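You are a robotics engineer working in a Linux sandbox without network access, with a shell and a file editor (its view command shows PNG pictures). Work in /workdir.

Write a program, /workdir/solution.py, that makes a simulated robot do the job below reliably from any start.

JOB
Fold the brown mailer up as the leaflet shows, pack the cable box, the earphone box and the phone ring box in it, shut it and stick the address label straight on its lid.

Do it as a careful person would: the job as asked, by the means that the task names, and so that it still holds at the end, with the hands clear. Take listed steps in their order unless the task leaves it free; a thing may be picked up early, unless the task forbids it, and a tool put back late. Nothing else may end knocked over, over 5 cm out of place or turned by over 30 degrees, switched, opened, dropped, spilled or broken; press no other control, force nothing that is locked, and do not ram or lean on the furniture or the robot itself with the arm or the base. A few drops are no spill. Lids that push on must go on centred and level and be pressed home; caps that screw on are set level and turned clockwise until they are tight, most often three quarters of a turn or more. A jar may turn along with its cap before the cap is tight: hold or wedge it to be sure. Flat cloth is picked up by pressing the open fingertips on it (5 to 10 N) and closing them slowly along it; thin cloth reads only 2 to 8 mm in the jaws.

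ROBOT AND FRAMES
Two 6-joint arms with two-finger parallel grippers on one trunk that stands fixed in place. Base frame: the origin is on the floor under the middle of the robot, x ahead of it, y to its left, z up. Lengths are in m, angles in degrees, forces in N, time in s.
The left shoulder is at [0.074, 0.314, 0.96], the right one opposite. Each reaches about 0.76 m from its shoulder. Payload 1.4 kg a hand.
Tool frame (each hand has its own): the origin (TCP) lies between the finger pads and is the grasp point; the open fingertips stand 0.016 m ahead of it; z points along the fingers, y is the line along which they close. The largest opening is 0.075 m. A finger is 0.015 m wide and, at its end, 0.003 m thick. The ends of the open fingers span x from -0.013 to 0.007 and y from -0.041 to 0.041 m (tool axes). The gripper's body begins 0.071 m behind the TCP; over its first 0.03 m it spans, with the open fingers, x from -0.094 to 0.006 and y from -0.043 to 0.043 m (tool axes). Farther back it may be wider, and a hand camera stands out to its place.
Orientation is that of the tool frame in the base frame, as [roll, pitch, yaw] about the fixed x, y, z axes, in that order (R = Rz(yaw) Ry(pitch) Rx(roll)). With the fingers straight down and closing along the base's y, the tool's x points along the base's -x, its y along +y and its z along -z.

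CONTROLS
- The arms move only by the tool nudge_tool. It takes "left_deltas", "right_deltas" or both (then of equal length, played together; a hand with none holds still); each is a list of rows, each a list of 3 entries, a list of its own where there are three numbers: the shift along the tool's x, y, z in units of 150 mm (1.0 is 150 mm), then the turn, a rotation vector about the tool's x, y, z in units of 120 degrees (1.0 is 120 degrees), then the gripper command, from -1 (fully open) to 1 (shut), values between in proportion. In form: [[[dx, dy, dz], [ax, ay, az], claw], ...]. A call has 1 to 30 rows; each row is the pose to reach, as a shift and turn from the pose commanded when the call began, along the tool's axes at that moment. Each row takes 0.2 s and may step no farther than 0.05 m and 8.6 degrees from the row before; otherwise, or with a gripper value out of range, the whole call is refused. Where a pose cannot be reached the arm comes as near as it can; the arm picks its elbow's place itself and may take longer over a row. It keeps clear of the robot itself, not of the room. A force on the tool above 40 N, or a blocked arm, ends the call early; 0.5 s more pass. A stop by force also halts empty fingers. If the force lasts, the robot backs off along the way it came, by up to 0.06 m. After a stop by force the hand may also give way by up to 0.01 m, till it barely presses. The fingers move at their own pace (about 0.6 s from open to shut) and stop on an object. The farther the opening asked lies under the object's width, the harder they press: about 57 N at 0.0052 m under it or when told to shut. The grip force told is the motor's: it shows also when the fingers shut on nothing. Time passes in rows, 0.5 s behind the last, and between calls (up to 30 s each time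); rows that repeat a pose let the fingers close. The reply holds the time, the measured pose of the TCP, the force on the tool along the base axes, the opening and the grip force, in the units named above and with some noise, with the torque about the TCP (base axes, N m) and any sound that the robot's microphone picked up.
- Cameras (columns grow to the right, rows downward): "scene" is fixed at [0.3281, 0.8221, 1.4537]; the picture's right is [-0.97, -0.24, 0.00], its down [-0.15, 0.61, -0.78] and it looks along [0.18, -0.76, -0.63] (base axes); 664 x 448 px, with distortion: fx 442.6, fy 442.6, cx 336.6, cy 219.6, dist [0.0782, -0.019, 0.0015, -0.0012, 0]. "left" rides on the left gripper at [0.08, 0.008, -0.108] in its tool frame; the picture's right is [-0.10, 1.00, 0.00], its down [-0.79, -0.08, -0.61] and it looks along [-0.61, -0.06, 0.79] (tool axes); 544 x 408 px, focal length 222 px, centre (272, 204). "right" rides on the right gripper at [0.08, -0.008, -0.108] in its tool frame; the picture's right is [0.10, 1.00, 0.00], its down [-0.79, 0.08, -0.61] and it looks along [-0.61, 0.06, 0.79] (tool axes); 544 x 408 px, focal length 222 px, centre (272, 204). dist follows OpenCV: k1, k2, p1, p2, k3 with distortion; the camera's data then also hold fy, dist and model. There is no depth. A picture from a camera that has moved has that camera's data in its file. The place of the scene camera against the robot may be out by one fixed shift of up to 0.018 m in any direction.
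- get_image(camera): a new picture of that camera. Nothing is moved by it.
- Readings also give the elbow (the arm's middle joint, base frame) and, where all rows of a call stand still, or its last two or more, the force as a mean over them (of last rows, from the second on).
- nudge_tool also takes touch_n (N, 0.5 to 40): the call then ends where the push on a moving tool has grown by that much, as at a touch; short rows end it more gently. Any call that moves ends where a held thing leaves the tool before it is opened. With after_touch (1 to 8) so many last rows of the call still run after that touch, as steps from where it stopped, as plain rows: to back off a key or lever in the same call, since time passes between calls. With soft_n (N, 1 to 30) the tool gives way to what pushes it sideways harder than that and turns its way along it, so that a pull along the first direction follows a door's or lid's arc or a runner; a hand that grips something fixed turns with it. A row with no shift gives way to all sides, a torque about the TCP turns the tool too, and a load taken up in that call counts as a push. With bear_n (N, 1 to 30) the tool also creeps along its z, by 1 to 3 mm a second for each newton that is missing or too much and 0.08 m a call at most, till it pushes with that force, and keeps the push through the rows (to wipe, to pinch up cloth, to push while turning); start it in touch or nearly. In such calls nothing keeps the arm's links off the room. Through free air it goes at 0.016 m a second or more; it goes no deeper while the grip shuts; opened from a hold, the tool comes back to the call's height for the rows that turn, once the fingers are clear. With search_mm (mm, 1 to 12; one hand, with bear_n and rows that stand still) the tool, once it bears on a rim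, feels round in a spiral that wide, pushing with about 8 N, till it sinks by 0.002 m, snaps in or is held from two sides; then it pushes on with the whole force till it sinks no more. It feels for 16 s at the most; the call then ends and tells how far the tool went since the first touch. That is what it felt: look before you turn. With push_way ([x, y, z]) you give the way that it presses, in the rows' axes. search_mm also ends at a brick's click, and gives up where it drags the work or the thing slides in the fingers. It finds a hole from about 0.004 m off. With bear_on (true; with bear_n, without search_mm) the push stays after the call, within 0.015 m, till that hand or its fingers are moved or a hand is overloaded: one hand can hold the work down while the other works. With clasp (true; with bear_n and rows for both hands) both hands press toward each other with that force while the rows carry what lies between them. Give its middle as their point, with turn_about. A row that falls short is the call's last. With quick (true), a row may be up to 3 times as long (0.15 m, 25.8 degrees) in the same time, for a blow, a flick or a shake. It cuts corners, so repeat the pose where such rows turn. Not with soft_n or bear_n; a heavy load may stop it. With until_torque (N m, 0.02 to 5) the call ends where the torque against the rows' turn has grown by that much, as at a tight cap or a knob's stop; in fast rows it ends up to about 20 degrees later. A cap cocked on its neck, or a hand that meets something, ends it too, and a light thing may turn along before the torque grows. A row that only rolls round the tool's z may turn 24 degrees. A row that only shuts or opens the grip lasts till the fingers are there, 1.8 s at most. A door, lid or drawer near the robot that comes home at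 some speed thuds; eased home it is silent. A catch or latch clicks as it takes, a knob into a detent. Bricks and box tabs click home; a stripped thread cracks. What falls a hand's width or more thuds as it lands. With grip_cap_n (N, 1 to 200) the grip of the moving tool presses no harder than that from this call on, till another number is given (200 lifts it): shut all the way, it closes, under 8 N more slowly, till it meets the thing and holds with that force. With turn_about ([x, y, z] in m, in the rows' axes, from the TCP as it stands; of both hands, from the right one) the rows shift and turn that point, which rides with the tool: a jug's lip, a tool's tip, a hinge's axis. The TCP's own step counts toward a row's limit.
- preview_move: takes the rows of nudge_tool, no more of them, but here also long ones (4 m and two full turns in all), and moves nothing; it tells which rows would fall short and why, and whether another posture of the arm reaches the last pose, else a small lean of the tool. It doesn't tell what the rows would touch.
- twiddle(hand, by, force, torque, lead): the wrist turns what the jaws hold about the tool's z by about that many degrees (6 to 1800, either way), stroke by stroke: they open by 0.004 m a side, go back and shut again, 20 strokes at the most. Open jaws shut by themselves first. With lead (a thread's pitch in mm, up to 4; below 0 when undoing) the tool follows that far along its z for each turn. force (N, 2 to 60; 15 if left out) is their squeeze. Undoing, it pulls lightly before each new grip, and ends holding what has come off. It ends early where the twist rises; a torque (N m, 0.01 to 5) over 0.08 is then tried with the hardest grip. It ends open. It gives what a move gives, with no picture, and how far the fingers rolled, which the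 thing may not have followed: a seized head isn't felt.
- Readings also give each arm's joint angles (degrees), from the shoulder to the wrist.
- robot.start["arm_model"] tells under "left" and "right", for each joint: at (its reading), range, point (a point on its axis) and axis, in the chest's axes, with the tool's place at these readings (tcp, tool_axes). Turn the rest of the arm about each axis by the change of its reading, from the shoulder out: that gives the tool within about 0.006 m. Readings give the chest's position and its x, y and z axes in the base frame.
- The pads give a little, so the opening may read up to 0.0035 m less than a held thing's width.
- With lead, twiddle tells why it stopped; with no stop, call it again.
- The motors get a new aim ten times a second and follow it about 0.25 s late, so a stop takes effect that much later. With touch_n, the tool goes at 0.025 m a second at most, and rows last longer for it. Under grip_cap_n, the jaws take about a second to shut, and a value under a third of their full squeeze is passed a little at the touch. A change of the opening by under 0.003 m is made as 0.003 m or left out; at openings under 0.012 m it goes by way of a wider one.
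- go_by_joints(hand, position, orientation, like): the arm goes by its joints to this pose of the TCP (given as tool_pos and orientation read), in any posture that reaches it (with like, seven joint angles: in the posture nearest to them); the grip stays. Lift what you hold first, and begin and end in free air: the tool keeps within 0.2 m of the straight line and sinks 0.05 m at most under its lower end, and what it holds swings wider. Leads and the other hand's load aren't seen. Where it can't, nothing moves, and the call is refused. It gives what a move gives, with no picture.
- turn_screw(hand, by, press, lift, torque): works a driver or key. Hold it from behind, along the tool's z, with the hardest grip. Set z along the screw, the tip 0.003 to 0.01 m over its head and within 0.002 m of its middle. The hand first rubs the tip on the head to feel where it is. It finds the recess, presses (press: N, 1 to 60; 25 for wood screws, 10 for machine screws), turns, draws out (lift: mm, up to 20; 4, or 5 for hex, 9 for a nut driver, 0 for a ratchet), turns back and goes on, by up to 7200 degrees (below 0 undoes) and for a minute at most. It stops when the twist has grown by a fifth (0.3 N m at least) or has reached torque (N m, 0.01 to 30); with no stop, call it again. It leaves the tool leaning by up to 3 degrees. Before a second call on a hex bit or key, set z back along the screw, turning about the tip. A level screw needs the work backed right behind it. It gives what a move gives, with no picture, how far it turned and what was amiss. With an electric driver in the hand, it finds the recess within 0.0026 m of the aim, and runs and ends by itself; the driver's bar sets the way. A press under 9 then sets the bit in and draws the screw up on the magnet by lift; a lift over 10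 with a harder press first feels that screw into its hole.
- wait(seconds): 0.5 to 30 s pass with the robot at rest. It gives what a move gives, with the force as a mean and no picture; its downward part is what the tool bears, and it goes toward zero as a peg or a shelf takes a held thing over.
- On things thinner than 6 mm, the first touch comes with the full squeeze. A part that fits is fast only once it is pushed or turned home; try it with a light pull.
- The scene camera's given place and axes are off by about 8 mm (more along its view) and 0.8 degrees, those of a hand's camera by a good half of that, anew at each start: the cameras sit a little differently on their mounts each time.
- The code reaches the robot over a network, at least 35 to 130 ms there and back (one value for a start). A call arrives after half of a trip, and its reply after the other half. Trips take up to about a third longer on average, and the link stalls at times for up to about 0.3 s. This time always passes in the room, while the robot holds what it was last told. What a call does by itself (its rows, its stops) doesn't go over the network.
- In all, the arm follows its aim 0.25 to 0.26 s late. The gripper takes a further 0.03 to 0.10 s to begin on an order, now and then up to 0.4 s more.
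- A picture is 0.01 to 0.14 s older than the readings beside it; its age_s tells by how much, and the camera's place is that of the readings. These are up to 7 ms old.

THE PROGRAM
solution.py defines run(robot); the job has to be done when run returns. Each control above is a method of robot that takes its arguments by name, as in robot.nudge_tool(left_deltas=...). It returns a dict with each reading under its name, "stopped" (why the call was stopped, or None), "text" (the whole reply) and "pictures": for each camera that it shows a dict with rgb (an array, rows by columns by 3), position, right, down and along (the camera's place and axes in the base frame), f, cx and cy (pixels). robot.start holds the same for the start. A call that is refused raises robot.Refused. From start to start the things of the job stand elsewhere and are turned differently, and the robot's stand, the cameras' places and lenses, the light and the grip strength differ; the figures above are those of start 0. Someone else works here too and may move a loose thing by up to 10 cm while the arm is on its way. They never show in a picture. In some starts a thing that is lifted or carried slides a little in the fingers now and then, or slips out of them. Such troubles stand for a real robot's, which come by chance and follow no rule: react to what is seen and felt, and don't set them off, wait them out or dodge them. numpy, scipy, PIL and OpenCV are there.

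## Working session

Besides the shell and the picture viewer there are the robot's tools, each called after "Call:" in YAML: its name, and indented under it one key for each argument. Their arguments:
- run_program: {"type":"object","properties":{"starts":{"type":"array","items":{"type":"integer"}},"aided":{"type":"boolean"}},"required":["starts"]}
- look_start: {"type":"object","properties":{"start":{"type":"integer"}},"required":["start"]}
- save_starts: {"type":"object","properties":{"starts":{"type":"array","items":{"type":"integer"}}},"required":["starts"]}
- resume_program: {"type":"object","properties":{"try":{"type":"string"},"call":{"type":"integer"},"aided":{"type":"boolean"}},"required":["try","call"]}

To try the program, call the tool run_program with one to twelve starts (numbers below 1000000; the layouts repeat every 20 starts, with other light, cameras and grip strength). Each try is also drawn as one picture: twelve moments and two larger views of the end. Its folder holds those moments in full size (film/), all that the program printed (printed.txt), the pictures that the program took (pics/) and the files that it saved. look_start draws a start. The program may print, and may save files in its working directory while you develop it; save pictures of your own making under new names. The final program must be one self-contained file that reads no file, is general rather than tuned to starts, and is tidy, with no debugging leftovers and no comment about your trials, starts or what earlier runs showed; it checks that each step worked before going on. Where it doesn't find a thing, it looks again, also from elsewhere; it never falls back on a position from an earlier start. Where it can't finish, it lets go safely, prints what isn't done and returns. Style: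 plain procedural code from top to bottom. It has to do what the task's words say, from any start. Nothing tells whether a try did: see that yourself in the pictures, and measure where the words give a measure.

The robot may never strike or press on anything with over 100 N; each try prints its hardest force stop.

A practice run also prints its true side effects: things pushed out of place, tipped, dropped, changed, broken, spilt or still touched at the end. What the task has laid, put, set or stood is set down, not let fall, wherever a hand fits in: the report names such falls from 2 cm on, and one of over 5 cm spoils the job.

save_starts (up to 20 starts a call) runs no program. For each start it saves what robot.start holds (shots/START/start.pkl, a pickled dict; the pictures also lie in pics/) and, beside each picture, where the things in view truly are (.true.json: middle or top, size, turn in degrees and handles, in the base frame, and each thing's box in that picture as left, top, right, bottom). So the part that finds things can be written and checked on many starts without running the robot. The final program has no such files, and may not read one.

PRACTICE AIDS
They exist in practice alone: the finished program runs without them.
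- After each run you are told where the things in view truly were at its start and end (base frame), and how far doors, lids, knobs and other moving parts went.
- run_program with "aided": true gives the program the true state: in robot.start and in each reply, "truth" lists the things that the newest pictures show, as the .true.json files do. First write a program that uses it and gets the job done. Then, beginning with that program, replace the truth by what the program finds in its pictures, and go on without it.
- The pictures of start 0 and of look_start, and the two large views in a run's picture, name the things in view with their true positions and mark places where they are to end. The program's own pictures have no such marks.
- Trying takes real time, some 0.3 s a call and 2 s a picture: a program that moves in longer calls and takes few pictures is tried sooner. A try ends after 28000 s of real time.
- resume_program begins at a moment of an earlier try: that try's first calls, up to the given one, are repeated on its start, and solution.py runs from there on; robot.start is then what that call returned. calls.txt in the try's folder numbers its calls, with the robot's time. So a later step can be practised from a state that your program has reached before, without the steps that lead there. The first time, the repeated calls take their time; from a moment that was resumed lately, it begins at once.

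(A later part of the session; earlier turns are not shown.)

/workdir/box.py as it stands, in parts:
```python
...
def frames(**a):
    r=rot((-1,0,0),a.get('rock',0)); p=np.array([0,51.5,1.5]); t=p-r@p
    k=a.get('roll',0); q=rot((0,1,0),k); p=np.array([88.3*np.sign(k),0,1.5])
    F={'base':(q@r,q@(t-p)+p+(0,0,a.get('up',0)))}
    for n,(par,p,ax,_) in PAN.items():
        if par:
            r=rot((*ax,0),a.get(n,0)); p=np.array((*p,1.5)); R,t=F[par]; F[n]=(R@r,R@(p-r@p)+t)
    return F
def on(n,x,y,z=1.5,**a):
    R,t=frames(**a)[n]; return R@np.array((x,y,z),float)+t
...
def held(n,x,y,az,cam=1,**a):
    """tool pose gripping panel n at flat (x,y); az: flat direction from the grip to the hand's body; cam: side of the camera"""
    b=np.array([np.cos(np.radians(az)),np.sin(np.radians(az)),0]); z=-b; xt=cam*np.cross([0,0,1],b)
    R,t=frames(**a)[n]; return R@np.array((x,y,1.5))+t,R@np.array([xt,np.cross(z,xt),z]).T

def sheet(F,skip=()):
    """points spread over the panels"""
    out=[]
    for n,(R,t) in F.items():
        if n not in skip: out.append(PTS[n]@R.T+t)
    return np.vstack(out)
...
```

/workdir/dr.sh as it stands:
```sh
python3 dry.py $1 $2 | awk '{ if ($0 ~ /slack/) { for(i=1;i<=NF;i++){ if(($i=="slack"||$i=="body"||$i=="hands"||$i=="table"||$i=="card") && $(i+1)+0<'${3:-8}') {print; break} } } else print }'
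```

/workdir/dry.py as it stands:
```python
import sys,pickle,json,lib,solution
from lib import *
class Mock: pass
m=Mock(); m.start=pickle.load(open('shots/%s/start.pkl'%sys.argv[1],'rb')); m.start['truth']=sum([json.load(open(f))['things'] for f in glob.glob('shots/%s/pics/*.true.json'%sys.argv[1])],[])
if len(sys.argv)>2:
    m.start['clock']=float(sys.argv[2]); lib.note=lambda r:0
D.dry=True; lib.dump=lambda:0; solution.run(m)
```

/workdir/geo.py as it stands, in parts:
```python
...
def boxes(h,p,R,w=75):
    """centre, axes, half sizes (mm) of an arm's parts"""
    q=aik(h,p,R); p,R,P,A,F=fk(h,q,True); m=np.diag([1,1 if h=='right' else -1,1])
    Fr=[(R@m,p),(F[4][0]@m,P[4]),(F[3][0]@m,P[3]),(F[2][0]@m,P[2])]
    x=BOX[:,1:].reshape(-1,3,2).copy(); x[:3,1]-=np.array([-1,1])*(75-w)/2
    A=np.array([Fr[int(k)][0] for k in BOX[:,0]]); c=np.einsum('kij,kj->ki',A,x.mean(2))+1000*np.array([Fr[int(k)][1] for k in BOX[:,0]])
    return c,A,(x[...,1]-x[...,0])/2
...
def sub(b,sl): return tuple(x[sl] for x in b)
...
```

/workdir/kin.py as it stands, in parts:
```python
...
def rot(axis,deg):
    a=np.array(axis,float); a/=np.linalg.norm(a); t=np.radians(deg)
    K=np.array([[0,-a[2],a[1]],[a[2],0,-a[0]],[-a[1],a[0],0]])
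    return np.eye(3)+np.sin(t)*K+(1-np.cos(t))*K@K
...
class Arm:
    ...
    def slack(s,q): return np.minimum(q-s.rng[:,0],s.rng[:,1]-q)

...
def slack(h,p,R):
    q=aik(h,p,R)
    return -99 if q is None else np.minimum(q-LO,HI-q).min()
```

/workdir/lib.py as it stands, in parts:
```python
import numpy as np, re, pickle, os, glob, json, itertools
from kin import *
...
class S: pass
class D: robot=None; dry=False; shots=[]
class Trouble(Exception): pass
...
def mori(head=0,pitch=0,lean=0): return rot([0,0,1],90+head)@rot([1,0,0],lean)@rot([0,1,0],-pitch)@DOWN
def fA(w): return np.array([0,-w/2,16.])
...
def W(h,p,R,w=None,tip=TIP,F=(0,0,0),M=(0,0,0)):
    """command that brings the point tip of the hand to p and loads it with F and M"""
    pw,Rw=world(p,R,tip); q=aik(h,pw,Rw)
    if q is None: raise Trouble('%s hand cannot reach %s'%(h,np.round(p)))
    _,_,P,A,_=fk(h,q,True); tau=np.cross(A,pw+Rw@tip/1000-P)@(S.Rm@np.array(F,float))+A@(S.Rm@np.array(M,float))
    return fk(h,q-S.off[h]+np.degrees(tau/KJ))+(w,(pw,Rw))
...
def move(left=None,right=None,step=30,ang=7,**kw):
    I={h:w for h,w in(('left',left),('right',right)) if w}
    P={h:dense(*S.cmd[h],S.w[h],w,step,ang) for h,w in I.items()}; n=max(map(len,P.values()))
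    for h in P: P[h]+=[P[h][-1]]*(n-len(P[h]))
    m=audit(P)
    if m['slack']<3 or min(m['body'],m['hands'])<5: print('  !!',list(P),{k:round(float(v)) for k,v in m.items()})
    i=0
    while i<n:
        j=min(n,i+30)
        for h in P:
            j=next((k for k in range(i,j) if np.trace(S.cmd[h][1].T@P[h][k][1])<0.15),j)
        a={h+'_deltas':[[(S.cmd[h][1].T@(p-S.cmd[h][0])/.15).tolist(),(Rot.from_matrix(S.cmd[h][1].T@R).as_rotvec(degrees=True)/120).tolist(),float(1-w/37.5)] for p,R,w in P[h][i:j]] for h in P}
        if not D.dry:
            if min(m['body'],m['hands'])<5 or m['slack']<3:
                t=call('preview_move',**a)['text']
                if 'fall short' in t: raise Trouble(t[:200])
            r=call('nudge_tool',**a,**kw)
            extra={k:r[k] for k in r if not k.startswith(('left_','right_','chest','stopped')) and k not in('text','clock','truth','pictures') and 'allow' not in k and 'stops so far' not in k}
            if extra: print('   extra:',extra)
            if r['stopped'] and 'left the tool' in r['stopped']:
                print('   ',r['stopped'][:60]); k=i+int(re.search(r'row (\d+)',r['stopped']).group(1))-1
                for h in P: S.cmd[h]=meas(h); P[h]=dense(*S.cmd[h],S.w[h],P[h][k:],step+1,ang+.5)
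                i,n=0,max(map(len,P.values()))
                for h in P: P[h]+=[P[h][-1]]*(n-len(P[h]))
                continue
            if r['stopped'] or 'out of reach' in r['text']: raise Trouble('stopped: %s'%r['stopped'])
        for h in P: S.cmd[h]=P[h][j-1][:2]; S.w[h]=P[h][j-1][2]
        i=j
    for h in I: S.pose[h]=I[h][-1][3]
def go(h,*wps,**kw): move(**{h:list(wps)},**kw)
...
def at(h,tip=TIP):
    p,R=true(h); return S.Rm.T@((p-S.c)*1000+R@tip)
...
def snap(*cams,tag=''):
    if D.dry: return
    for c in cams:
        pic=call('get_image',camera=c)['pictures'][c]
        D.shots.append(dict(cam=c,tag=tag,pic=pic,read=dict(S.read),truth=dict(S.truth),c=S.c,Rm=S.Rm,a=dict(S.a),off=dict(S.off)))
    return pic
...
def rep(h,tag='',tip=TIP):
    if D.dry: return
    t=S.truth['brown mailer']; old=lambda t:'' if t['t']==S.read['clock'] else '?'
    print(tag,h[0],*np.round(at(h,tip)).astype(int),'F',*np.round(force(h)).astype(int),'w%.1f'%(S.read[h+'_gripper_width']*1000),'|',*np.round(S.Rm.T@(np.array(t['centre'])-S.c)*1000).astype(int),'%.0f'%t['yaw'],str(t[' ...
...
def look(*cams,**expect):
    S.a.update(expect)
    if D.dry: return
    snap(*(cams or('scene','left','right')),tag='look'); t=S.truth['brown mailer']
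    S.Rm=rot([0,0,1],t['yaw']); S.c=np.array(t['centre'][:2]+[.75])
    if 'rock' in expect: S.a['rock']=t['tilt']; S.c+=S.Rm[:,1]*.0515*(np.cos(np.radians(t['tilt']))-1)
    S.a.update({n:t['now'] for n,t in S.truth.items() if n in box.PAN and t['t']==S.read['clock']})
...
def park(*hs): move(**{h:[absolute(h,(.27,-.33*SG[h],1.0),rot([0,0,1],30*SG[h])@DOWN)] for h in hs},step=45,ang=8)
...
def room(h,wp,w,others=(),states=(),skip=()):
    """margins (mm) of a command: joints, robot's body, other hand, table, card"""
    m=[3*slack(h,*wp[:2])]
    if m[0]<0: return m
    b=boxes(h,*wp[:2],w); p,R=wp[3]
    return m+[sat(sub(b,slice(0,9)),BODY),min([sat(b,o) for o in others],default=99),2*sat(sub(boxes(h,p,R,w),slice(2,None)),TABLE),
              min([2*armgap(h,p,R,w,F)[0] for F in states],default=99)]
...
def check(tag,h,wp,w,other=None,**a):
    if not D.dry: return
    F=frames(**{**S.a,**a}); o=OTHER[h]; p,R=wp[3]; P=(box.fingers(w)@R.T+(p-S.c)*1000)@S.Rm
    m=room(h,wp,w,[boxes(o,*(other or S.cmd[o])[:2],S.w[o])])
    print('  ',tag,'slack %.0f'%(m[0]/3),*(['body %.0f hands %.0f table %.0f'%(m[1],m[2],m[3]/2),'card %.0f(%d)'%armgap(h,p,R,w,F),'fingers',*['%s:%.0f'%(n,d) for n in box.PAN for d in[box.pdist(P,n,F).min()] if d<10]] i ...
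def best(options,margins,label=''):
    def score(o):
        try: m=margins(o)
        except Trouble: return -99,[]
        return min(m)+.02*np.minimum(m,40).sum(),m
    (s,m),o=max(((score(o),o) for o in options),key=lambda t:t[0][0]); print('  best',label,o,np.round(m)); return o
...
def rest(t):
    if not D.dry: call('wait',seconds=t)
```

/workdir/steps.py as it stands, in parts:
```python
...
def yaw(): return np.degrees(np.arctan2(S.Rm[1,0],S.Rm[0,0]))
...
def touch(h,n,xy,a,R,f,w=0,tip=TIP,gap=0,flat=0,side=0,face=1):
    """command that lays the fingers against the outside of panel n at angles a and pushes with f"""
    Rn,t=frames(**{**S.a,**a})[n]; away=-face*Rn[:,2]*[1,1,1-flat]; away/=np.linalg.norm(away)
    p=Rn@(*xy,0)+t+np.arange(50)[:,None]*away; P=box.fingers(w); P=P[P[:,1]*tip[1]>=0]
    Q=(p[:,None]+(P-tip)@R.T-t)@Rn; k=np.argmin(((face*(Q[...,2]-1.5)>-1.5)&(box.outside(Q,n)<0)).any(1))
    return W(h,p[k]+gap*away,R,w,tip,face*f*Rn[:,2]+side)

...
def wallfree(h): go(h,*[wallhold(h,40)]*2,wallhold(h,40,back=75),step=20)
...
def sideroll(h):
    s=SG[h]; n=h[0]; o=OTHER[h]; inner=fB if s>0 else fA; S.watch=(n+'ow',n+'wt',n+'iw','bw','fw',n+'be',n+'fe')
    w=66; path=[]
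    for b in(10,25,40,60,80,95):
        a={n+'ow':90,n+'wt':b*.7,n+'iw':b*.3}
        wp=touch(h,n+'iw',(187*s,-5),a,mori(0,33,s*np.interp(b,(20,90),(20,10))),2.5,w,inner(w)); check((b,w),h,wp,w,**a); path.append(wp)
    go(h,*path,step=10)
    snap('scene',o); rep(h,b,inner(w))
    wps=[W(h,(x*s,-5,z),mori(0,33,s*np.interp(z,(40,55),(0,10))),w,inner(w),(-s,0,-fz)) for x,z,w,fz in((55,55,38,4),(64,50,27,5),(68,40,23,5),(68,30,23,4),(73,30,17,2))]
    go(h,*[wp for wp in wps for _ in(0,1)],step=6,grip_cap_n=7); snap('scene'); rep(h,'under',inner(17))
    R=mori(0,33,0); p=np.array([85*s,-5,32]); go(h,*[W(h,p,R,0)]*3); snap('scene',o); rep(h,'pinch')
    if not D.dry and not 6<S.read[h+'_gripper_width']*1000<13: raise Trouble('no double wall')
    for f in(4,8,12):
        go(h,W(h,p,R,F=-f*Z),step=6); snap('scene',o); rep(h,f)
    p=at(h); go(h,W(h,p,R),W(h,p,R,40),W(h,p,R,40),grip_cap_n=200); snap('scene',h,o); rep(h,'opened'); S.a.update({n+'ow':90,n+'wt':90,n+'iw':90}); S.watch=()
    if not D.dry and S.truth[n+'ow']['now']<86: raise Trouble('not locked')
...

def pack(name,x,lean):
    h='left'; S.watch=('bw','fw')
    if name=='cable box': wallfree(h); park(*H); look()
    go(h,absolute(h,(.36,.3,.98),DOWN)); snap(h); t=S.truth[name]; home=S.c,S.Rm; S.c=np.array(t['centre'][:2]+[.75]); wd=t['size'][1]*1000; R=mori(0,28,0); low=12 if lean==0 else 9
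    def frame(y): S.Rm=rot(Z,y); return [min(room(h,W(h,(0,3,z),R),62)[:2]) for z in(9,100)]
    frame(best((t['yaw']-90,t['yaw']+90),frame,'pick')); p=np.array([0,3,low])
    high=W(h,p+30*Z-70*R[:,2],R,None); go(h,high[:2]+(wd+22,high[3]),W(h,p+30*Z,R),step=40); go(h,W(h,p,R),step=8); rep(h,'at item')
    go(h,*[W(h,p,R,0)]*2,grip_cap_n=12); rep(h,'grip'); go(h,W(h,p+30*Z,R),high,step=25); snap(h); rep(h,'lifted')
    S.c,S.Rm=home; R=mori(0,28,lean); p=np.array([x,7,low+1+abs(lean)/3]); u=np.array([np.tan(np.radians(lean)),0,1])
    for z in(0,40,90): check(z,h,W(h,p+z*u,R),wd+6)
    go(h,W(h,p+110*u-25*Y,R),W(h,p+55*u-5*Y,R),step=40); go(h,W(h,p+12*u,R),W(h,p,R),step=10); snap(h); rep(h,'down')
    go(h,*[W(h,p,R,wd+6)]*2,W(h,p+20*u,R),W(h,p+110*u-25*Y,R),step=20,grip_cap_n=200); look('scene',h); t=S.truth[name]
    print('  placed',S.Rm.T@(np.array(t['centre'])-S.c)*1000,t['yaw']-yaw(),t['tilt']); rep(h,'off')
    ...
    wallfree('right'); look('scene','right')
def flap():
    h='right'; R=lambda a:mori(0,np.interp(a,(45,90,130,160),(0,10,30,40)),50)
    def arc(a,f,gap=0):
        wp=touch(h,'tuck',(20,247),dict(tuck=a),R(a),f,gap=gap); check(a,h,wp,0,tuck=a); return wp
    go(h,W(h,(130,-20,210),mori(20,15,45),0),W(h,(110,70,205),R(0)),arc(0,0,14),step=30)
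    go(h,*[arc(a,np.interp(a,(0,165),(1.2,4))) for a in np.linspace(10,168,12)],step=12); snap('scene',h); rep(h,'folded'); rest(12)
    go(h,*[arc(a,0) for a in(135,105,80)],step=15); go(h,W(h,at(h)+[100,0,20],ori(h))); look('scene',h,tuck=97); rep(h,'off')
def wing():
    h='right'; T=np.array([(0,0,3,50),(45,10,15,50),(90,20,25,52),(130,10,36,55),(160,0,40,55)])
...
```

Call:
resume_program:
  try: "063_start10"
  call: 256
  aided: true

```text
start 10: the program ran to its end; ended at 477 s after 12 calls; force stops 0; side effects: ob box front is still touched; ob box right side is still touched; ob box right inner is still touched; picture: runs/064_start10/film.png
truly, at the start (base frame, m): brown mailer middle [0.42, -0.037, 0.751], turned -96.0 degrees; cable box middle [0.519, 0.364, 0.762], turned 41.0 degrees; brown mailer inside top [0.424, -0.037, 0.753], turned -96.0 degrees; earphone box middle [0.568, 0.303, 0.762], turned 33.0 degrees; phone ring box middle [0.616, 0.242, 0.762], turned 44.0 degrees; address label middle [0.511, -0.415, 0.825], turned -90.0 degrees; brown mailer right front ear middle [0.33, -0.135, 0.751], turned to -0.0 degrees (shut 90.0, open 0.0); brown mailer front wall middle [0.34, -0.028, 0.751], turned to 0.0 degrees (shut 90.0, open 0.0); brown mailer right outer wall middle [0.407, -0.153, 0.751], turned to -0.0 degrees (shut 90.0, open 0.0); brown mailer right wall top middle [0.404, -0.185, 0.751], turned to -0.0 degrees (shut 90.0, open 0.0); brown mailer right inner wall middle [0.4, -0.217, 0.751], turned to -0.0 degrees (shut 90.0, open 0.0); brown mailer left front ear middle [0.353, 0.079, 0.751], turned to -0.0 degrees (shut 90.0, open 0.0); brown mailer right back ear middle [0.487, -0.152, 0.751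], turned to 0.0 degrees (shut 90.0, open 0.0); brown mailer back wall middle [0.5, -0.045, 0.751], turned to -0.0 degrees (shut 90.0, open 0.0); brown mailer left outer wall middle [0.433, 0.08, 0.751], turned to -0.0 degrees (shut 90.0, open 0.0); brown mailer left wall top middle [0.436, 0.112, 0.751], turned to -0.0 degrees (shut 90.0, open 0.0)
truly, at the end (base frame, m): brown mailer middle [0.384, 0.03, 0.752], turned -90.0 degrees; cable box middle [0.519, 0.364, 0.762], turned 41.0 degrees; brown mailer inside top [0.388, 0.03, 0.753], turned -90.0 degrees; earphone box middle [0.568, 0.303, 0.762], turned 33.0 degrees; phone ring box middle [0.616, 0.242, 0.762], turned 44.0 degrees; address label middle [0.511, -0.415, 0.825], turned -90.0 degrees; brown mailer right wall top middle [0.384, -0.055, 0.809], turned to 97.0 degrees (shut 90.0, open 0.0); brown mailer right inner wall middle [0.384, -0.042, 0.782], turned to 62.4 degrees (shut 90.0, open 0.0); brown mailer right outer wall middle [0.384, -0.059, 0.781], turned to 90.1 degrees (shut 90.0, open 0.0); brown mailer right front ear middle [0.354, -0.054, 0.779], turned to 93.3 degrees (shut 90.0, open 0.0); brown mailer right back ear middle [0.413, -0.054, 0.779], turned to 93.0 degrees (shut 90.0, open 0.0); brown mailer front wall middle [0.332, 0.03, 0.78], turned to 89.7 degrees (shut 90.0, open 0.0); brown mailer left wall top middle [0.384, 0.115, 0.81], turned to 94.0 degrees (shut 90.0, open 0.0); brown mailer left inner wall middle [0.384, 0.111, 0.781], turned to 85.3 degrees (shut 90.0, open 0.0); brown mailer left outer wall middle [0.384, 0.118, 0.781], turned to 89.5 degrees (shut 90.0, open 0.0); brown mailer right lid wing middle [0.436, -0.069, 0.86], turned to -1.4 degrees (shut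 90.0, open 0.0)
truly, parts that move: brown mailer right front ear turns from 90 (shut) to 0 (open) degrees: -0 at the start, -0 to 95.4 on the way, 93.3 at the end; brown mailer front wall turns from 90 (shut) to 0 (open) degrees: 0 at the start, 0 to 90.1 on the way, 89.7 at the end; brown mailer right outer wall turns from 90 (shut) to 0 (open) degrees: -0 at the start, -0 to 90.5 on the way, 90.1 at the end; brown mailer right wall top turns from 90 (shut) to 0 (open) degrees: -0 at the start, -0 to 97 on the way, 97 at the end; brown mailer right inner wall turns from 90 (shut) to 0 (open) degrees: -0 at the start, -0 to 62.4 on the way, 62.4 at the end; brown mailer left front ear turns from 90 (shut) to 0 (open) degrees: -0 at the start, -0 to -0 on the way, -0 at the end; brown mailer right back ear turns from 90 (shut) to 0 (open) degrees: 0 at the start, 0 to 102.6 on the way, 93 at the end; brown mailer back wall turns from 90 (shut) to 0 (open) degrees: -0 at the start, -0 to 88.8 on the way, 88.8 at the end
resumed /workdir/st/10_467.20.pkl 467.2
== before sideroll right call 257
95 r 46 -4 69 F 0 -1 2 w66.4 | 0 -1 2 -90 0 | bw=89 fw=90 rbe=103 rfe=95 riw=12 row=89 rwt=73
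under r 71 -2 35 F 3 -1 2 w19.9 | -1 0 2 -90 0 | bw=91 fw=90 rbe=93 rfe=94 riw=62 row=90 rwt=97
pinch r 81 -1 35 F 0 0 0 w19.6 | -1 0 2 -90 0 | bw=91 fw=90 rbe=93 rfe=93 riw=62 row=90 rwt=97
TROUBLE no double wall
```

```bash
cd /workdir; python3 - <<'E'
s=open('steps.py').read()
s=s.replace("step=6,grip_cap_n=7); snap('scene'); rep(h,'under',inner(17))","step=6,grip_cap_n=12); snap('scene'); rep(h,'under',inner(17))")
s=s.replace("go(h,*[W(h,p,R,0)]*3); snap('scene',o); rep(h,'pinch')\n","""
    for cap in(12,20,40):
        go(h,*[W(h,p,R,0)]*3,grip_cap_n=cap); snap('scene'); rep(h,'pinch %d'%cap)
        if D.dry or S.read[h+'_gripper_width']<.012: break
""")
s=s.replace("go(h,W(h,p,R,F=-f*Z),step=6); snap('scene',o); rep(h,f)","go(h,W(h,p,R,F=-f*Z),step=6,grip_cap_n=7); snap('scene'); rep(h,(f,S.read[h+'_finger_force']))").replace("for f in(4,8,12):","for f in(0,5,10,15):")
open('steps.py','w').write(s)
E
sh dr.sh 10 454.6 3 | head -5
```

```text
resumed /workdir/st/10_454.60.pkl 454.6
== sidelift right
== sideroll right
== toppress right
== <lambda>
```

Call:
resume_program:
  try: "063_start10"
  call: 256
  aided: true

```text
start 10: the program ran to its end; ended at 480 s after 15 calls; force stops 0; side effects: ob box front is still touched; ob box right side is still touched; ob box right inner is still touched; picture: runs/065_start10/film.png
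truly, at the start (base frame, m): brown mailer middle [0.42, -0.037, 0.751], turned -96.0 degrees; cable box middle [0.519, 0.364, 0.762], turned 41.0 degrees; brown mailer inside top [0.424, -0.037, 0.753], turned -96.0 degrees; earphone box middle [0.568, 0.303, 0.762], turned 33.0 degrees; phone ring box middle [0.616, 0.242, 0.762], turned 44.0 degrees; address label middle [0.511, -0.415, 0.825], turned -90.0 degrees; brown mailer right front ear middle [0.33, -0.135, 0.751], turned to -0.0 degrees (shut 90.0, open 0.0); brown mailer front wall middle [0.34, -0.028, 0.751], turned to 0.0 degrees (shut 90.0, open 0.0); brown mailer right outer wall middle [0.407, -0.153, 0.751], turned to -0.0 degrees (shut 90.0, open 0.0); brown mailer right wall top middle [0.404, -0.185, 0.751], turned to -0.0 degrees (shut 90.0, open 0.0); brown mailer right inner wall middle [0.4, -0.217, 0.751], turned to -0.0 degrees (shut 90.0, open 0.0); brown mailer left front ear middle [0.353, 0.079, 0.751], turned to -0.0 degrees (shut 90.0, open 0.0); brown mailer right back ear middle [0.487, -0.152, 0.751], turned to 0.0 degrees (shut 90.0, open 0.0); brown mailer back wall middle [0.5, -0.045, 0.751], turned to -0.0 degrees (shut 90.0, open 0.0); brown mailer left outer wall middle [0.433, 0.08, 0.751], turned to -0.0 degrees (shut 90.0, open 0.0); brown mailer left wall top middle [0.436, 0.112, 0.751], turned to -0.0 degrees (shut 90.0, open 0.0)
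truly, at the end (base frame, m): brown mailer middle [0.383, 0.03, 0.752], turned -90.0 degrees; cable box middle [0.519, 0.364, 0.762], turned 41.0 degrees; brown mailer inside top [0.387, 0.03, 0.753], turned -90.0 degrees; earphone box middle [0.568, 0.303, 0.762], turned 33.0 degrees; phone ring box middle [0.616, 0.242, 0.762], turned 44.0 degrees; address label middle [0.511, -0.415, 0.825], turned -90.0 degrees; brown mailer right wall top middle [0.383, -0.055, 0.81], turned to 83.3 degrees (shut 90.0, open 0.0); brown mailer right inner wall middle [0.383, -0.044, 0.783], turned to 81.2 degrees (shut 90.0, open 0.0); brown mailer right outer wall middle [0.383, -0.058, 0.781], turned to 90.5 degrees (shut 90.0, open 0.0); brown mailer right front ear middle [0.354, -0.054, 0.779], turned to 92.6 degrees (shut 90.0, open 0.0); brown mailer front wall middle [0.332, 0.03, 0.781], turned to 89.6 degrees (shut 90.0, open 0.0); brown mailer left wall top middle [0.384, 0.115, 0.81], turned to 94.0 degrees (shut 90.0, open 0.0); brown mailer left inner wall middle [0.384, 0.111, 0.781], turned to 85.3 degrees (shut 90.0, open 0.0); brown mailer left outer wall middle [0.384, 0.118, 0.781], turned to 89.5 degrees (shut 90.0, open 0.0); brown mailer right lid wing middle [0.436, -0.068, 0.86], turned to -1.4 degrees (shut 90.0, open 0.0); brown mailer back wall middle [0.435, 0.03, 0.781], turned to 90.2 degrees (shut 90.0, open 0.0)
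truly, parts that move: brown mailer right front ear turns from 90 (shut) to 0 (open) degrees: -0 at the start, -0 to 95.4 on the way, 92.6 at the end; brown mailer front wall turns from 90 (shut) to 0 (open) degrees: 0 at the start, 0 to 89.7 on the way, 89.6 at the end; brown mailer right outer wall turns from 90 (shut) to 0 (open) degrees: -0 at the start, -0 to 90.5 on the way, 90.5 at the end; brown mailer right wall top turns from 90 (shut) to 0 (open) degrees: -0 at the start, -0 to 95.8 on the way, 83.3 at the end; brown mailer right inner wall turns from 90 (shut) to 0 (open) degrees: -0 at the start, -0 to 81.2 on the way, 81.2 at the end; brown mailer left front ear turns from 90 (shut) to 0 (open) degrees: -0 at the start, -0 to -0 on the way, -0 at the end; brown mailer right back ear turns from 90 (shut) to 0 (open) degrees: 0 at the start, 0 to 102.6 on the way, 93 at the end; brown mailer back wall turns from 90 (shut) to 0 (open) degrees: -0 at the start, -0 to 90.2 on the way, 90.2 at the end
resumed /workdir/st/10_467.20.pkl 467.2
== before sideroll right call 257
95 r 45 -4 70 F 0 -1 2 w66.4 | 0 -1 2 -90 0 | bw=89 fw=90 rbe=103 rfe=95 riw=12 row=89 rwt=73
under r 71 -2 34 F 0 0 4 w20.2 | -1 0 2 -90 0 | bw=91 fw=90 rbe=93 rfe=92 riw=64 row=90 rwt=96
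pinch 12 r 82 -2 34 F -1 0 0 w18.2 | 0 -1 2 -90 0 | bw=89 fw=90 rbe=93 rfe=92 riw=73 row=90 rwt=90
pinch 20 r 81 -3 34 F -1 -1 -1 w17.6 | 0 -1 2 -90 0 | bw=89 fw=90 rbe=93 rfe=92 riw=75 row=90 rwt=88
pinch 40 r 81 -3 34 F 2 0 0 w16.5 | -1 -1 2 -90 0 | bw=89 fw=90 rbe=93 rfe=93 riw=81 row=90 rwt=84
TROUBLE no double wall
```

```bash
cd /workdir; python3 - <<'E'
s=open('steps.py').read()
a=s.index("    wps=[W(h,(x*s,-5,z)"); b=s.index("    if not D.dry and not 6<S.read")
s=s[:a]+'''    wps=[W(h,(x*s,-5,z),mori(0,33,s*np.interp(z,(40,55),(0,10))),w,inner(w),(-s,0,-fz)) for x,z,w,fz in((54,55,40,4),(58,44,36,4),(59,34,35,3),(60,26,33,2))]
    go(h,*[wp for wp in wps for _ in(0,1)],step=6); snap('scene'); rep(h,'under',inner(33)); R=mori(0,33,0)
    go(h,*[W(h,((90-w/2)*s,-5,z),R,w,F=f*Z) for w,z,f in((27,26,-1),(22,27,0),(17,27,1),(13,28,1),(9,28,1)) for _ in(0,1)],grip_cap_n=40); snap('scene'); rep(h,'near')
    p=np.array([85*s,-5,28]); go(h,*[W(h,p,R,0)]*2); snap('scene'); rep(h,'pinch')
'''+s[b:]
open('steps.py','w').write(s)
E
sh dr.sh 10 454.6 3 | head -5
```

```text
resumed /workdir/st/10_454.60.pkl 454.6
== sidelift right
== sideroll right
== toppress right
== <lambda>
```

Call:
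resume_program:
  try: "063_start10"
  call: 256
  aided: true

```text
start 10: the program ran to its end; ended at 479 s after 13 calls; force stops 0; side effects: ob box front is still touched; ob box right side is still touched; ob box right inner is still touched; picture: runs/066_start10/film.png
truly, at the start (base frame, m): brown mailer middle [0.42, -0.037, 0.751], turned -96.0 degrees; cable box middle [0.519, 0.364, 0.762], turned 41.0 degrees; brown mailer inside top [0.424, -0.037, 0.753], turned -96.0 degrees; earphone box middle [0.568, 0.303, 0.762], turned 33.0 degrees; phone ring box middle [0.616, 0.242, 0.762], turned 44.0 degrees; address label middle [0.511, -0.415, 0.825], turned -90.0 degrees; brown mailer right front ear middle [0.33, -0.135, 0.751], turned to -0.0 degrees (shut 90.0, open 0.0); brown mailer front wall middle [0.34, -0.028, 0.751], turned to 0.0 degrees (shut 90.0, open 0.0); brown mailer right outer wall middle [0.407, -0.153, 0.751], turned to -0.0 degrees (shut 90.0, open 0.0); brown mailer right wall top middle [0.404, -0.185, 0.751], turned to -0.0 degrees (shut 90.0, open 0.0); brown mailer right inner wall middle [0.4, -0.217, 0.751], turned to -0.0 degrees (shut 90.0, open 0.0); brown mailer left front ear middle [0.353, 0.079, 0.751], turned to -0.0 degrees (shut 90.0, open 0.0); brown mailer right back ear middle [0.487, -0.152, 0.751], turned to 0.0 degrees (shut 90.0, open 0.0); brown mailer back wall middle [0.5, -0.045, 0.751], turned to -0.0 degrees (shut 90.0, open 0.0); brown mailer left outer wall middle [0.433, 0.08, 0.751], turned to -0.0 degrees (shut 90.0, open 0.0); brown mailer left wall top middle [0.436, 0.112, 0.751], turned to -0.0 degrees (shut 90.0, open 0.0)
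truly, at the end (base frame, m): brown mailer middle [0.385, 0.032, 0.752], turned -90.0 degrees; cable box middle [0.519, 0.364, 0.762], turned 41.0 degrees; brown mailer inside top [0.389, 0.032, 0.753], turned -90.0 degrees; earphone box middle [0.568, 0.303, 0.762], turned 33.0 degrees; phone ring box middle [0.616, 0.242, 0.762], turned 44.0 degrees; address label middle [0.511, -0.415, 0.825], turned -90.0 degrees; brown mailer right wall top middle [0.385, -0.053, 0.81], turned to 78.0 degrees (shut 90.0, open 0.0); brown mailer right inner wall middle [0.385, -0.044, 0.783], turned to 89.3 degrees (shut 90.0, open 0.0); brown mailer right outer wall middle [0.385, -0.056, 0.781], turned to 90.5 degrees (shut 90.0, open 0.0); brown mailer right front ear middle [0.356, -0.052, 0.779], turned to 93.4 degrees (shut 90.0, open 0.0); brown mailer front wall middle [0.333, 0.031, 0.78], turned to 89.6 degrees (shut 90.0, open 0.0); brown mailer left wall top middle [0.384, 0.117, 0.809], turned to 94.0 degrees (shut 90.0, open 0.0); brown mailer left inner wall middle [0.384, 0.113, 0.781], turned to 85.3 degrees (shut 90.0, open 0.0); brown mailer left outer wall middle [0.384, 0.12, 0.781], turned to 89.5 degrees (shut 90.0, open 0.0); brown mailer right lid wing middle [0.44, -0.066, 0.86], turned to -1.4 degrees (shut 90.0, open 0.0); brown mailer back wall middle [0.437, 0.032, 0.781], turned to 89.2 degrees (shut 90.0, open 0.0)
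truly, parts that move: brown mailer right front ear turns from 90 (shut) to 0 (open) degrees: -0 at the start, -0 to 95.7 on the way, 93.4 at the end; brown mailer front wall turns from 90 (shut) to 0 (open) degrees: 0 at the start, 0 to 89.7 on the way, 89.6 at the end; brown mailer right outer wall turns from 90 (shut) to 0 (open) degrees: -0 at the start, -0 to 90.6 on the way, 90.5 at the end; brown mailer right wall top turns from 90 (shut) to 0 (open) degrees: -0 at the start, -0 to 98.9 on the way, 78 at the end; brown mailer right inner wall turns from 90 (shut) to 0 (open) degrees: -0 at the start, -0 to 89.3 on the way, 89.3 at the end; brown mailer left front ear turns from 90 (shut) to 0 (open) degrees: -0 at the start, -0 to -0 on the way, -0 at the end; brown mailer right back ear turns from 90 (shut) to 0 (open) degrees: 0 at the start, 0 to 102.6 on the way, 93.4 at the end; brown mailer back wall turns from 90 (shut) to 0 (open) degrees: -0 at the start, -0 to 89.2 on the way, 89.2 at the end
resumed /workdir/st/10_467.20.pkl 467.2
== before sideroll right call 257
95 r 46 -3 69 F 0 -1 2 w66.4 | 0 -1 2 -90 0 | bw=89 fw=90 rbe=103 rfe=95 riw=12 row=89 rwt=72
under r 57 -1 36 F 0 -1 4 w31.9 | 0 0 2 -90 0 | bw=91 fw=90 rbe=96 rfe=96 riw=40 row=91 rwt=99
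near r 81 3 36 F 1 -1 0 w14.6 | -2 0 2 -90 0 | bw=87 fw=90 rbe=93 rfe=93 riw=88 row=90 rwt=79
pinch r 80 2 36 F 1 -1 3 w14.6 | -3 1 2 -90 0 | bw=89 fw=90 rbe=93 rfe=93 riw=89 row=90 rwt=78
TROUBLE no double wall
```

```bash
cd /workdir; python3 - <<'E'
s=open('steps.py').read()
a=s.index("    wps=[W(h,(x*s,-5,z)"); b=s.index("    if not D.dry and not 6<S.read")
s=s[:a]+'''    wps=[W(h,(x*s,-5,z),mori(0,33,s*np.interp(z,(40,55),(0,10))),w,inner(w),(-s,0,-fz)) for x,z,w,fz in((55,55,38,4),(62,48,29,5),(63,36,28,5),(62,22,29,4),(62,16,29,3))]
    go(h,*[wp for wp in wps for _ in(0,1)],step=6); snap('scene'); rep(h,'under',inner(29)); R=mori(0,33,0)
    go(h,*[W(h,((90-w/2)*s,-5,z),R,w,F=f*Z) for w,z,f in((22,17,-1),(16,19,0),(0,22,0)) for _ in(0,1)]); snap('scene'); rep(h,'near')
    p=np.array([85*s,-5,22]); go(h,*[W(h,p,R,0)]*2); snap('scene'); rep(h,'pinch')
'''+s[b:]
open('steps.py','w').write(s)
E
sh dr.sh 10 454.6 3 | head -5
```

```text
resumed /workdir/st/10_454.60.pkl 454.6
== sidelift right
== sideroll right
== toppress right
== <lambda>
```

Call:
resume_program:
  try: "063_start10"
  call: 256
  aided: true

```text
start 10: the program ran to its end; ended at 617 s after 117 calls; force stops 0; side effects: cable box was let fall 4 cm into its place; picture: runs/067_start10/film.png
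truly, at the start (base frame, m): brown mailer middle [0.42, -0.037, 0.751], turned -96.0 degrees; cable box middle [0.519, 0.364, 0.762], turned 41.0 degrees; brown mailer inside top [0.424, -0.037, 0.753], turned -96.0 degrees; earphone box middle [0.568, 0.303, 0.762], turned 33.0 degrees; phone ring box middle [0.616, 0.242, 0.762], turned 44.0 degrees; address label middle [0.511, -0.415, 0.825], turned -90.0 degrees; brown mailer right front ear middle [0.33, -0.135, 0.751], turned to -0.0 degrees (shut 90.0, open 0.0); brown mailer front wall middle [0.34, -0.028, 0.751], turned to 0.0 degrees (shut 90.0, open 0.0); brown mailer right outer wall middle [0.407, -0.153, 0.751], turned to -0.0 degrees (shut 90.0, open 0.0); brown mailer right wall top middle [0.404, -0.185, 0.751], turned to -0.0 degrees (shut 90.0, open 0.0); brown mailer right inner wall middle [0.4, -0.217, 0.751], turned to -0.0 degrees (shut 90.0, open 0.0); brown mailer left front ear middle [0.353, 0.079, 0.751], turned to -0.0 degrees (shut 90.0, open 0.0); brown mailer right back ear middle [0.487, -0.152, 0.751], turned to 0.0 degrees (shut 90.0, open 0.0); brown mailer back wall middle [0.5, -0.045, 0.751], turned to -0.0 degrees (shut 90.0, open 0.0); brown mailer left outer wall middle [0.433, 0.08, 0.751], turned to -0.0 degrees (shut 90.0, open 0.0); brown mailer left wall top middle [0.436, 0.112, 0.751], turned to -0.0 degrees (shut 90.0, open 0.0)
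truly, at the end (base frame, m): brown mailer middle [0.322, -0.106, 0.751], turned -130.0 degrees; cable box middle [0.372, -0.055, 0.773], turned -40.0 degrees; brown mailer inside top [0.325, -0.109, 0.753], turned -130.0 degrees; earphone box middle [0.351, -0.075, 0.761], turned -40.0 degrees; phone ring box middle [0.57, 0.274, 0.762], turned 44.0 degrees; address label middle [0.511, -0.415, 0.825], turned -90.0 degrees; brown mailer left lid wing middle [0.422, -0.062, 0.86], turned to 1.5 degrees (shut 90.0, open 0.0); brown mailer left wall top middle [0.378, -0.041, 0.809], turned to 94.1 degrees (shut 90.0, open 0.0); brown mailer tuck flap middle [0.356, -0.135, 0.934], turned to 0.6 degrees (shut 90.0, open 0.0); brown mailer left outer wall middle [0.38, -0.039, 0.781], turned to 89.5 degrees (shut 90.0, open 0.0); brown mailer left inner wall middle [0.375, -0.044, 0.781], turned to 85.1 degrees (shut 90.0, open 0.0); brown mailer right lid wing middle [0.296, -0.212, 0.86], turned to -1.3 degrees (shut 90.0, open 0.0); brown mailer lid middle [0.359, -0.137, 0.859], turned to 1.5 degrees (shut 90.0, open 0.0); brown mailer back wall middle [0.361, -0.139, 0.781], turned to 91.1 degrees (shut 90.0, open 0.0); brown mailer front wall middle [0.283, -0.073, 0.78], turned to 90.2 degrees (shut 90.0, open 0.0); brown mailer right wall top middle [0.267, -0.171, 0.81], turned to 82.3 degrees (shut 90.0, open 0.0)
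truly, parts that move: brown mailer right front ear turns from 90 (shut) to 0 (open) degrees: -0 at the start, -0 to 95.4 on the way, 89.5 at the end; brown mailer front wall turns from 90 (shut) to 0 (open) degrees: 0 at the start, 0 to 91 on the way, 90.2 at the end; brown mailer right outer wall turns from 90 (shut) to 0 (open) degrees: -0 at the start, -0 to 90.5 on the way, 89.6 at the end; brown mailer right wall top turns from 90 (shut) to 0 (open) degrees: -0 at the start, -0 to 98.9 on the way, 82.3 at the end; brown mailer right inner wall turns from 90 (shut) to 0 (open) degrees: -0 at the start, -0 to 111.4 on the way, 96.9 at the end; brown mailer left front ear turns from 90 (shut) to 0 (open) degrees: -0 at the start, -0 to 89.5 on the way, 89.4 at the end; brown mailer right back ear turns from 90 (shut) to 0 (open) degrees: 0 at the start, 0 to 102.6 on the way, 89.4 at the end; brown mailer back wall turns from 90 (shut) to 0 (open) degrees: -0 at the start, -0 to 91.3 on the way, 91.1 at the end
w9.0 | -1 -2 1 -90 0 | bw=89 fw=90 rbe=90 rfe=90 riw=111 row=90 rwt=69
(15, 10.6) r 86 -5 22 F -1 2 10 w9.2 | -1 -2 1 -90 0 | bw=89 fw=90 rbe=90 rfe=90 riw=106 row=90 rwt=74
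opened r 82 2 26 F 0 -1 0 w40.3 | -1 -2 1 -90 0 | bw=89 fw=90 rbe=90 rfe=90 riw=105 row=90 rwt=74
== before toppress right call 279
   SOUND 285 heard: click
   extra: {'heard': 'click'}
3 r 73 -10 57 F 1 -1 4 w0.0 | 0 0 1 -90 0 | bw=89 fw=90 rbe=89 rfe=89 riw=98 row=90 rwt=82
8 r 74 -10 55 F -1 -1 7 w0.0 | 0 0 1 -90 0 | bw=89 fw=90 rbe=89 rfe=89 riw=97 row=90 rwt=82
off r 86 -6 94 F -1 0 1 w0.0 | 1 0 2 -91 0 | bw=88 fw=90 rbe=89 rfe=89 riw=97 row=90 rwt=82
== before <lambda> call 295
  best pick -49.0 [211. 161.]
at item l 2 4 12 F 2 0 0 w61.6 | 162 -324 1 -90 0 | bw=89 fw=90?
grip l 3 4 10 F 0 -1 1 w39.2 | 162 -324 1 -90 0 | bw=89 fw=90?
lifted l 0 -28 98 F 1 1 0 w39.2 | 162 -324 1 -90 0 | bw=89 fw=90?
down l -21 30 56 F 0 -4 15 w39.5 | 59 7 2 -95 0 | bw=89 fw=90
  placed [-71.315   2.03   23.   ] 90.0 90
off l -68 -29 119 F -1 0 -1 w46.2 | 0 0 1 -94 0 | bw=89 fw=90
== before <lambda> call 314
  best pick -57.0 [190. 142.]
at item l 2 3 13 F 0 0 0 w64.4 | 165 -326 1 -94 0 | bw=89? fw=90?
grip l 1 3 10 F 0 0 0 w41.2 | 165 -326 1 -94 0 | bw=89? fw=90?
lifted l 1 -29 96 F 1 1 -1 w41.2 | 165 -326 1 -94 0 | bw=89 fw=90?
down l 45 7 18 F 0 0 0 w41.2 | 70 1 1 -96 0 | bw=89 fw=90
  placed [-22.323   1.289  11.   ] 92.0 0
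off l -39 -22 120 F -2 -1 0 w48.2 | 0 0 1 -97 0 | bw=89 fw=90
== before <lambda> call 328
  best pick -46.0 [122.  65.]
at item l 1 1 17 F 1 1 0 w62.2 | 68 -393 1 -97 0 | bw=89? fw=90?
grip l -1 0 10 F 0 0 0 w0.0 | 68 -393 1 -97 0 | bw=89? fw=90?
lifted l 0 -31 97 F -1 0 -1 w0.0 | 68 -393 1 -97 0 | bw=89? fw=90?
down l 1 8 24 F -1 -1 4 w0.0 | 21 1 1 -99 0 | bw=90 fw=90
  placed [-400.106  128.998   12.   ] 143.0 0
off l -20 -22 116 F 1 0 -1 w45.9 | 0 0 1 -99 0 | bw=89 fw=90
== before wingpinch call 342
grip r 46 -48 50 F 0 1 2 w2.5 | 0 8 3 -99 1 | bw=89
round l -52 48 120 F -2 -1 1 w59.9 | 0 0 4 -99 3 | bw=91 lid=9 lwing=7
pinched l -56 59 107 F 0 2 2 w0.0 | 0 0 3 -99 2 | bw=91? lid=5 lwing=6
== before flap call 359
folded r 24 57 141 F 0 0 1 w0.0 | 11 -46 1 -122 0 | bw=91
off r 51 112 198 F 0 0 0 w0.0 | 0 0 1 -130 0 | bw=91
== before wing call 369
  !! ['right'] {'slack': 19, 'body': -42, 'hands': 99}
TROUBLE right hand would fall short: row 5, 6 (row 5: the arm would meet the robot's body; short by 0.017 m and 4.0 degrees; another posture of the arm reaches the last pose)
```

```bash
cd /workdir; sed -n '/sideroll right/,/toppress right/p' runs/067_start10/printed.txt | cut -c1-110; python3 - <<'E'
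s=open('lib.py').read()
s=s.replace("    i=0\n    while i<n:","""    if D.dry and step>=25:
        Q=box.sheet(frames(**S.a))@S.Rm.T+1000*S.c
        for h in P:
            g=[]
            for p,R,w in P[h]:
                if slack(h,p,R)>-20: c,A,e=sub(boxes(h,p,R,w),slice(1,None)); g.append((abs(np.einsum('kni,kij->knj',Q-c[:,None],A))-e[:,None]).max(2).min())
            if g and min(g[1:-2],default=99)<4: print('  transit',h,sys._getframe(2).f_code.co_name,sys._getframe(2).f_lineno,np.round(g).astype(int).clip(-99,99)[-14:])
    i=0
    while i<n:""").replace("import numpy as np, re,","import sys, numpy as np, re,")
open('lib.py','w').write(s)
s=open('steps.py').read()
a=s.index("def pack(name"); b=s.index("def flap():")
s=s[:a]+'''def pick(name):
    h='left'; R=mori(0,28,0); p=np.array([0,3,10.])
    def frame(y): S.Rm=rot(Z,y); return [min(room(h,W(h,(0,3,z),R),62)[:2]) for z in(9,100)]
    for _ in range(4):
        t=S.truth[name]; S.c=np.array(t['centre'][:2]+[.75]); wd=t['size'][1]*1000; frame(best((t['yaw']-90,t['yaw']+90),frame,'pick'))
        high=W(h,p+30*Z-70*R[:,2],R,None); go(h,high[:2]+(wd+22,high[3]),step=40); go(h,W(h,p+30*Z,R),step=20); snap(h)
        if np.linalg.norm(np.array(S.truth[name]['centre'])-t['centre'])>.003: go(h,high); continue
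        go(h,W(h,p,R),step=8); go(h,*[W(h,p,R,0)]*2,grip_cap_n=12); low=at(h)[2]; go(h,W(h,p+30*Z,R),high,step=25); snap(h,'scene'); rep(h,'lifted')
        if D.dry or S.read[h+'_gripper_width']>.03: return low,wd
def pack(name,x,lean):
    h='left'; S.watch=('bw','fw')
    if name=='cable box': wallfree(h); park(*H); look()
    home=S.c,S.Rm; low,wd=pick(name); S.c,S.Rm=home; R=mori(0,28,lean); p=np.array([x,7,low+abs(lean)/3]); u=np.array([np.tan(np.radians(lean)),0,1])
    go(h,W(h,(-230,-30,130),mori(0,20,0)),W(h,(x,-30,125),R),step=40); look('scene',h)
    go(h,W(h,p+70*u-10*Y,R),step=20); go(h,W(h,p+12*u,R),W(h,p,R),step=10); snap(h); rep(h,'down')
    go(h,*[W(h,p,R,wd+6)]*2,W(h,p+20*u,R),W(h,p+110*u-35*Y,R),step=20,grip_cap_n=200); look('scene',h); t=S.truth[name]
    print('  placed',S.Rm.T@(np.array(t['centre'])-S.c)*1000,t['yaw']-yaw(),t['tilt']); rep(h,'off'); go(h,W(h,(-230,-30,130),mori(0,20,0)),step=40)
def lidhold(w=0,back=0,F=(0,0,0),M=(0,0,0)):
    h='right'; p,R=held('lid',52,190,45,-1,**S.a); wp=W(h,p-back*R[:,2],R,w,GP,F,M); check(back,h,wp,w); return wp
def wingpinch():
    h='left'; o='right'; S.watch=('bw','lid','tuck','lwing','rwing'); look('scene',h); w=60
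    go(o,lidhold(50,110),step=40); go(o,lidhold(50),step=20); go(o,*[lidhold()]*3); look('scene',h); rep(o,'lid held',GP)
    R=lambda a:mori(-90,np.interp(a,(60,140),(45,55)),0)
    def arc(a,f,gap=0):
        wp=touch(h,'lwing',(-112,160),dict(lwing=a),R(a),f,w,fA(w),gap); check(a,h,wp,w,lwing=a); return wp
    go(h,W(h,(-200,40,150),R(0),w,fA(w)),W(h,(-170,75,125),R(0),w,fA(w)),arc(0,0,12),step=30)
    for A in((15,30,45),(60,75,90),(105,120,140)):
        go(h,*[arc(a,np.interp(a,(0,140),(2,3))) for a in A],step=12); snap('scene'); rep(h,A[-1],fA(w))
    if not D.dry and S.truth['lwing']['now']<110: raise Trouble('wing')
    p=on('lid',-60,152,3,**S.a); check('pinch',h,W(h,p,R(140)),6,lwing=178)
    go(h,*[W(h,p+[w/6,0,0],R(140),w) for w in(45,30,30,18,18,0,0,0)],step=10); S.a['lwing']=175; snap('scene',h); rep(h,'pinched')
    go(o,*[lidhold(40)]*2,lidhold(40,110),step=20); look('scene',o)
'''+s[b:]
s=s.replace("snap('scene',h); rep(h,'folded'); rest(12)","snap('scene',h); rep(h,'folded')\n    if not D.dry and S.truth['tuck']['now']<130: raise Trouble('flap')\n    rest(12)")
s=s.replace("    go(h,W(h,(130,-20,210),mori(20,15,45),0),W(h,(110,70,205),R(0)),arc(0,0,14),step=30)","    go(h,W(h,(130,75,205),R(0),0),W(h,(40,72,200),R(0)),arc(0,0,14),step=30)")
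open('steps.py','w').write(s)
E
grep -n "lambda" runs/067_start10/printed.txt | head -1; grep "^295 " runs/067_start10/calls.txt; sh dr.sh 10 $(grep "^295 " runs/067_start10/calls.txt | cut -d' ' -f2) 3 | sed 's/np.float64(\([0-9]*\)[.0-9]*)/\1/'
```

```text
== before sideroll right call 257
95 r 45 -4 70 F 0 -1 2 w66.4 | 0 -1 2 -90 0 | bw=89 fw=90 rbe=103 rfe=95 riw=12 row=89 rwt=73
under r 61 0 24 F -1 0 3 w28.8 | -1 0 2 -90 0 | bw=89 fw=90 rbe=94 rfe=95 riw=54 row=90 rwt=99
near r 86 1 25 F -1 0 -2 w8.4 | -1 -1 2 -90 0 | bw=89 fw=90 rbe=90 rfe=90 riw=111 row=90 rwt=69
pinch r 85 -1 25 F 2 0 -2 w8.4 | -1 -2 2 -90 0 | bw=89 fw=90 rbe=90 rfe=90 riw=111 row=90 rwt=69
(0, 10.4) r 86 0 25 F 1 0 -1 w9.0 | -1 -2 2 -90 0 | bw=89 fw=90 rbe=90 rfe=90 riw=111 row=90 rwt=69
(5, 10.7) r 86 -1 23 F 1 -1 2 w9.0 | -1 -2 2 -90 0 | bw=89 fw=90 rbe=90 rfe=90 riw=111 row=90 rwt=69
(10, 10.1) r 85 -3 23 F 0 1 7 w9.0 | -1 -2 1 -90 0 | bw=89 fw=90 rbe=90 rfe=90 riw=111 row=90 rwt=69
(15, 10.6) r 86 -5 22 F -1 2 10 w9.2 | -1 -2 1 -90 0 | bw=89 fw=90 rbe=90 rfe=90 riw=106 row=90 rwt=74
opened r 82 2 26 F 0 -1 0 w40.3 | -1 -2 1 -90 0 | bw=89 fw=90 rbe=90 rfe=90 riw=105 row=90 rwt=74
== before toppress right call 279
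18:== before <lambda> call 295
295 501.2 s wait
resumed /workdir/st/10_501.20.pkl 501.2
== <lambda>
  best pick -49.0 [211. 161.]
  transit left pick 171 [ 3  4 10 20 29]
  placed [-334.  137.   12.] 131.0 0
== <lambda>
  best pick -57.0 [190. 142.]
  transit left pick 171 [ 3  4 10 20 30]
  placed [-273.  186.   12.] 123.0 0
== <lambda>
  best pick -46.0 [122.  65.]
  placed [-212.  234.   12.] 134.0 0
== wingpinch
   0 slack 47 body 236 hands 205 table 133 card -5(2) fingers
   0 slack 47 body 242 hands 205 table 133 card -5(2) fingers lid:-1 tuck:-1 rwing:0
   120 slack 37 body 237 hands 63 table 95 card 2(2) fingers lwing:1
   140 slack 35 body 250 hands 61 table 89 card -3(2) fingers lwing:0
   pinch slack 35 body 237 hands 75 table 80 card -0(2) fingers lid:-1 tuck:-1 lwing:-1
   0 slack 47 body 241 hands 75 table 133 card -5(2) fingers
== flap
== wing
== shut
== end
```

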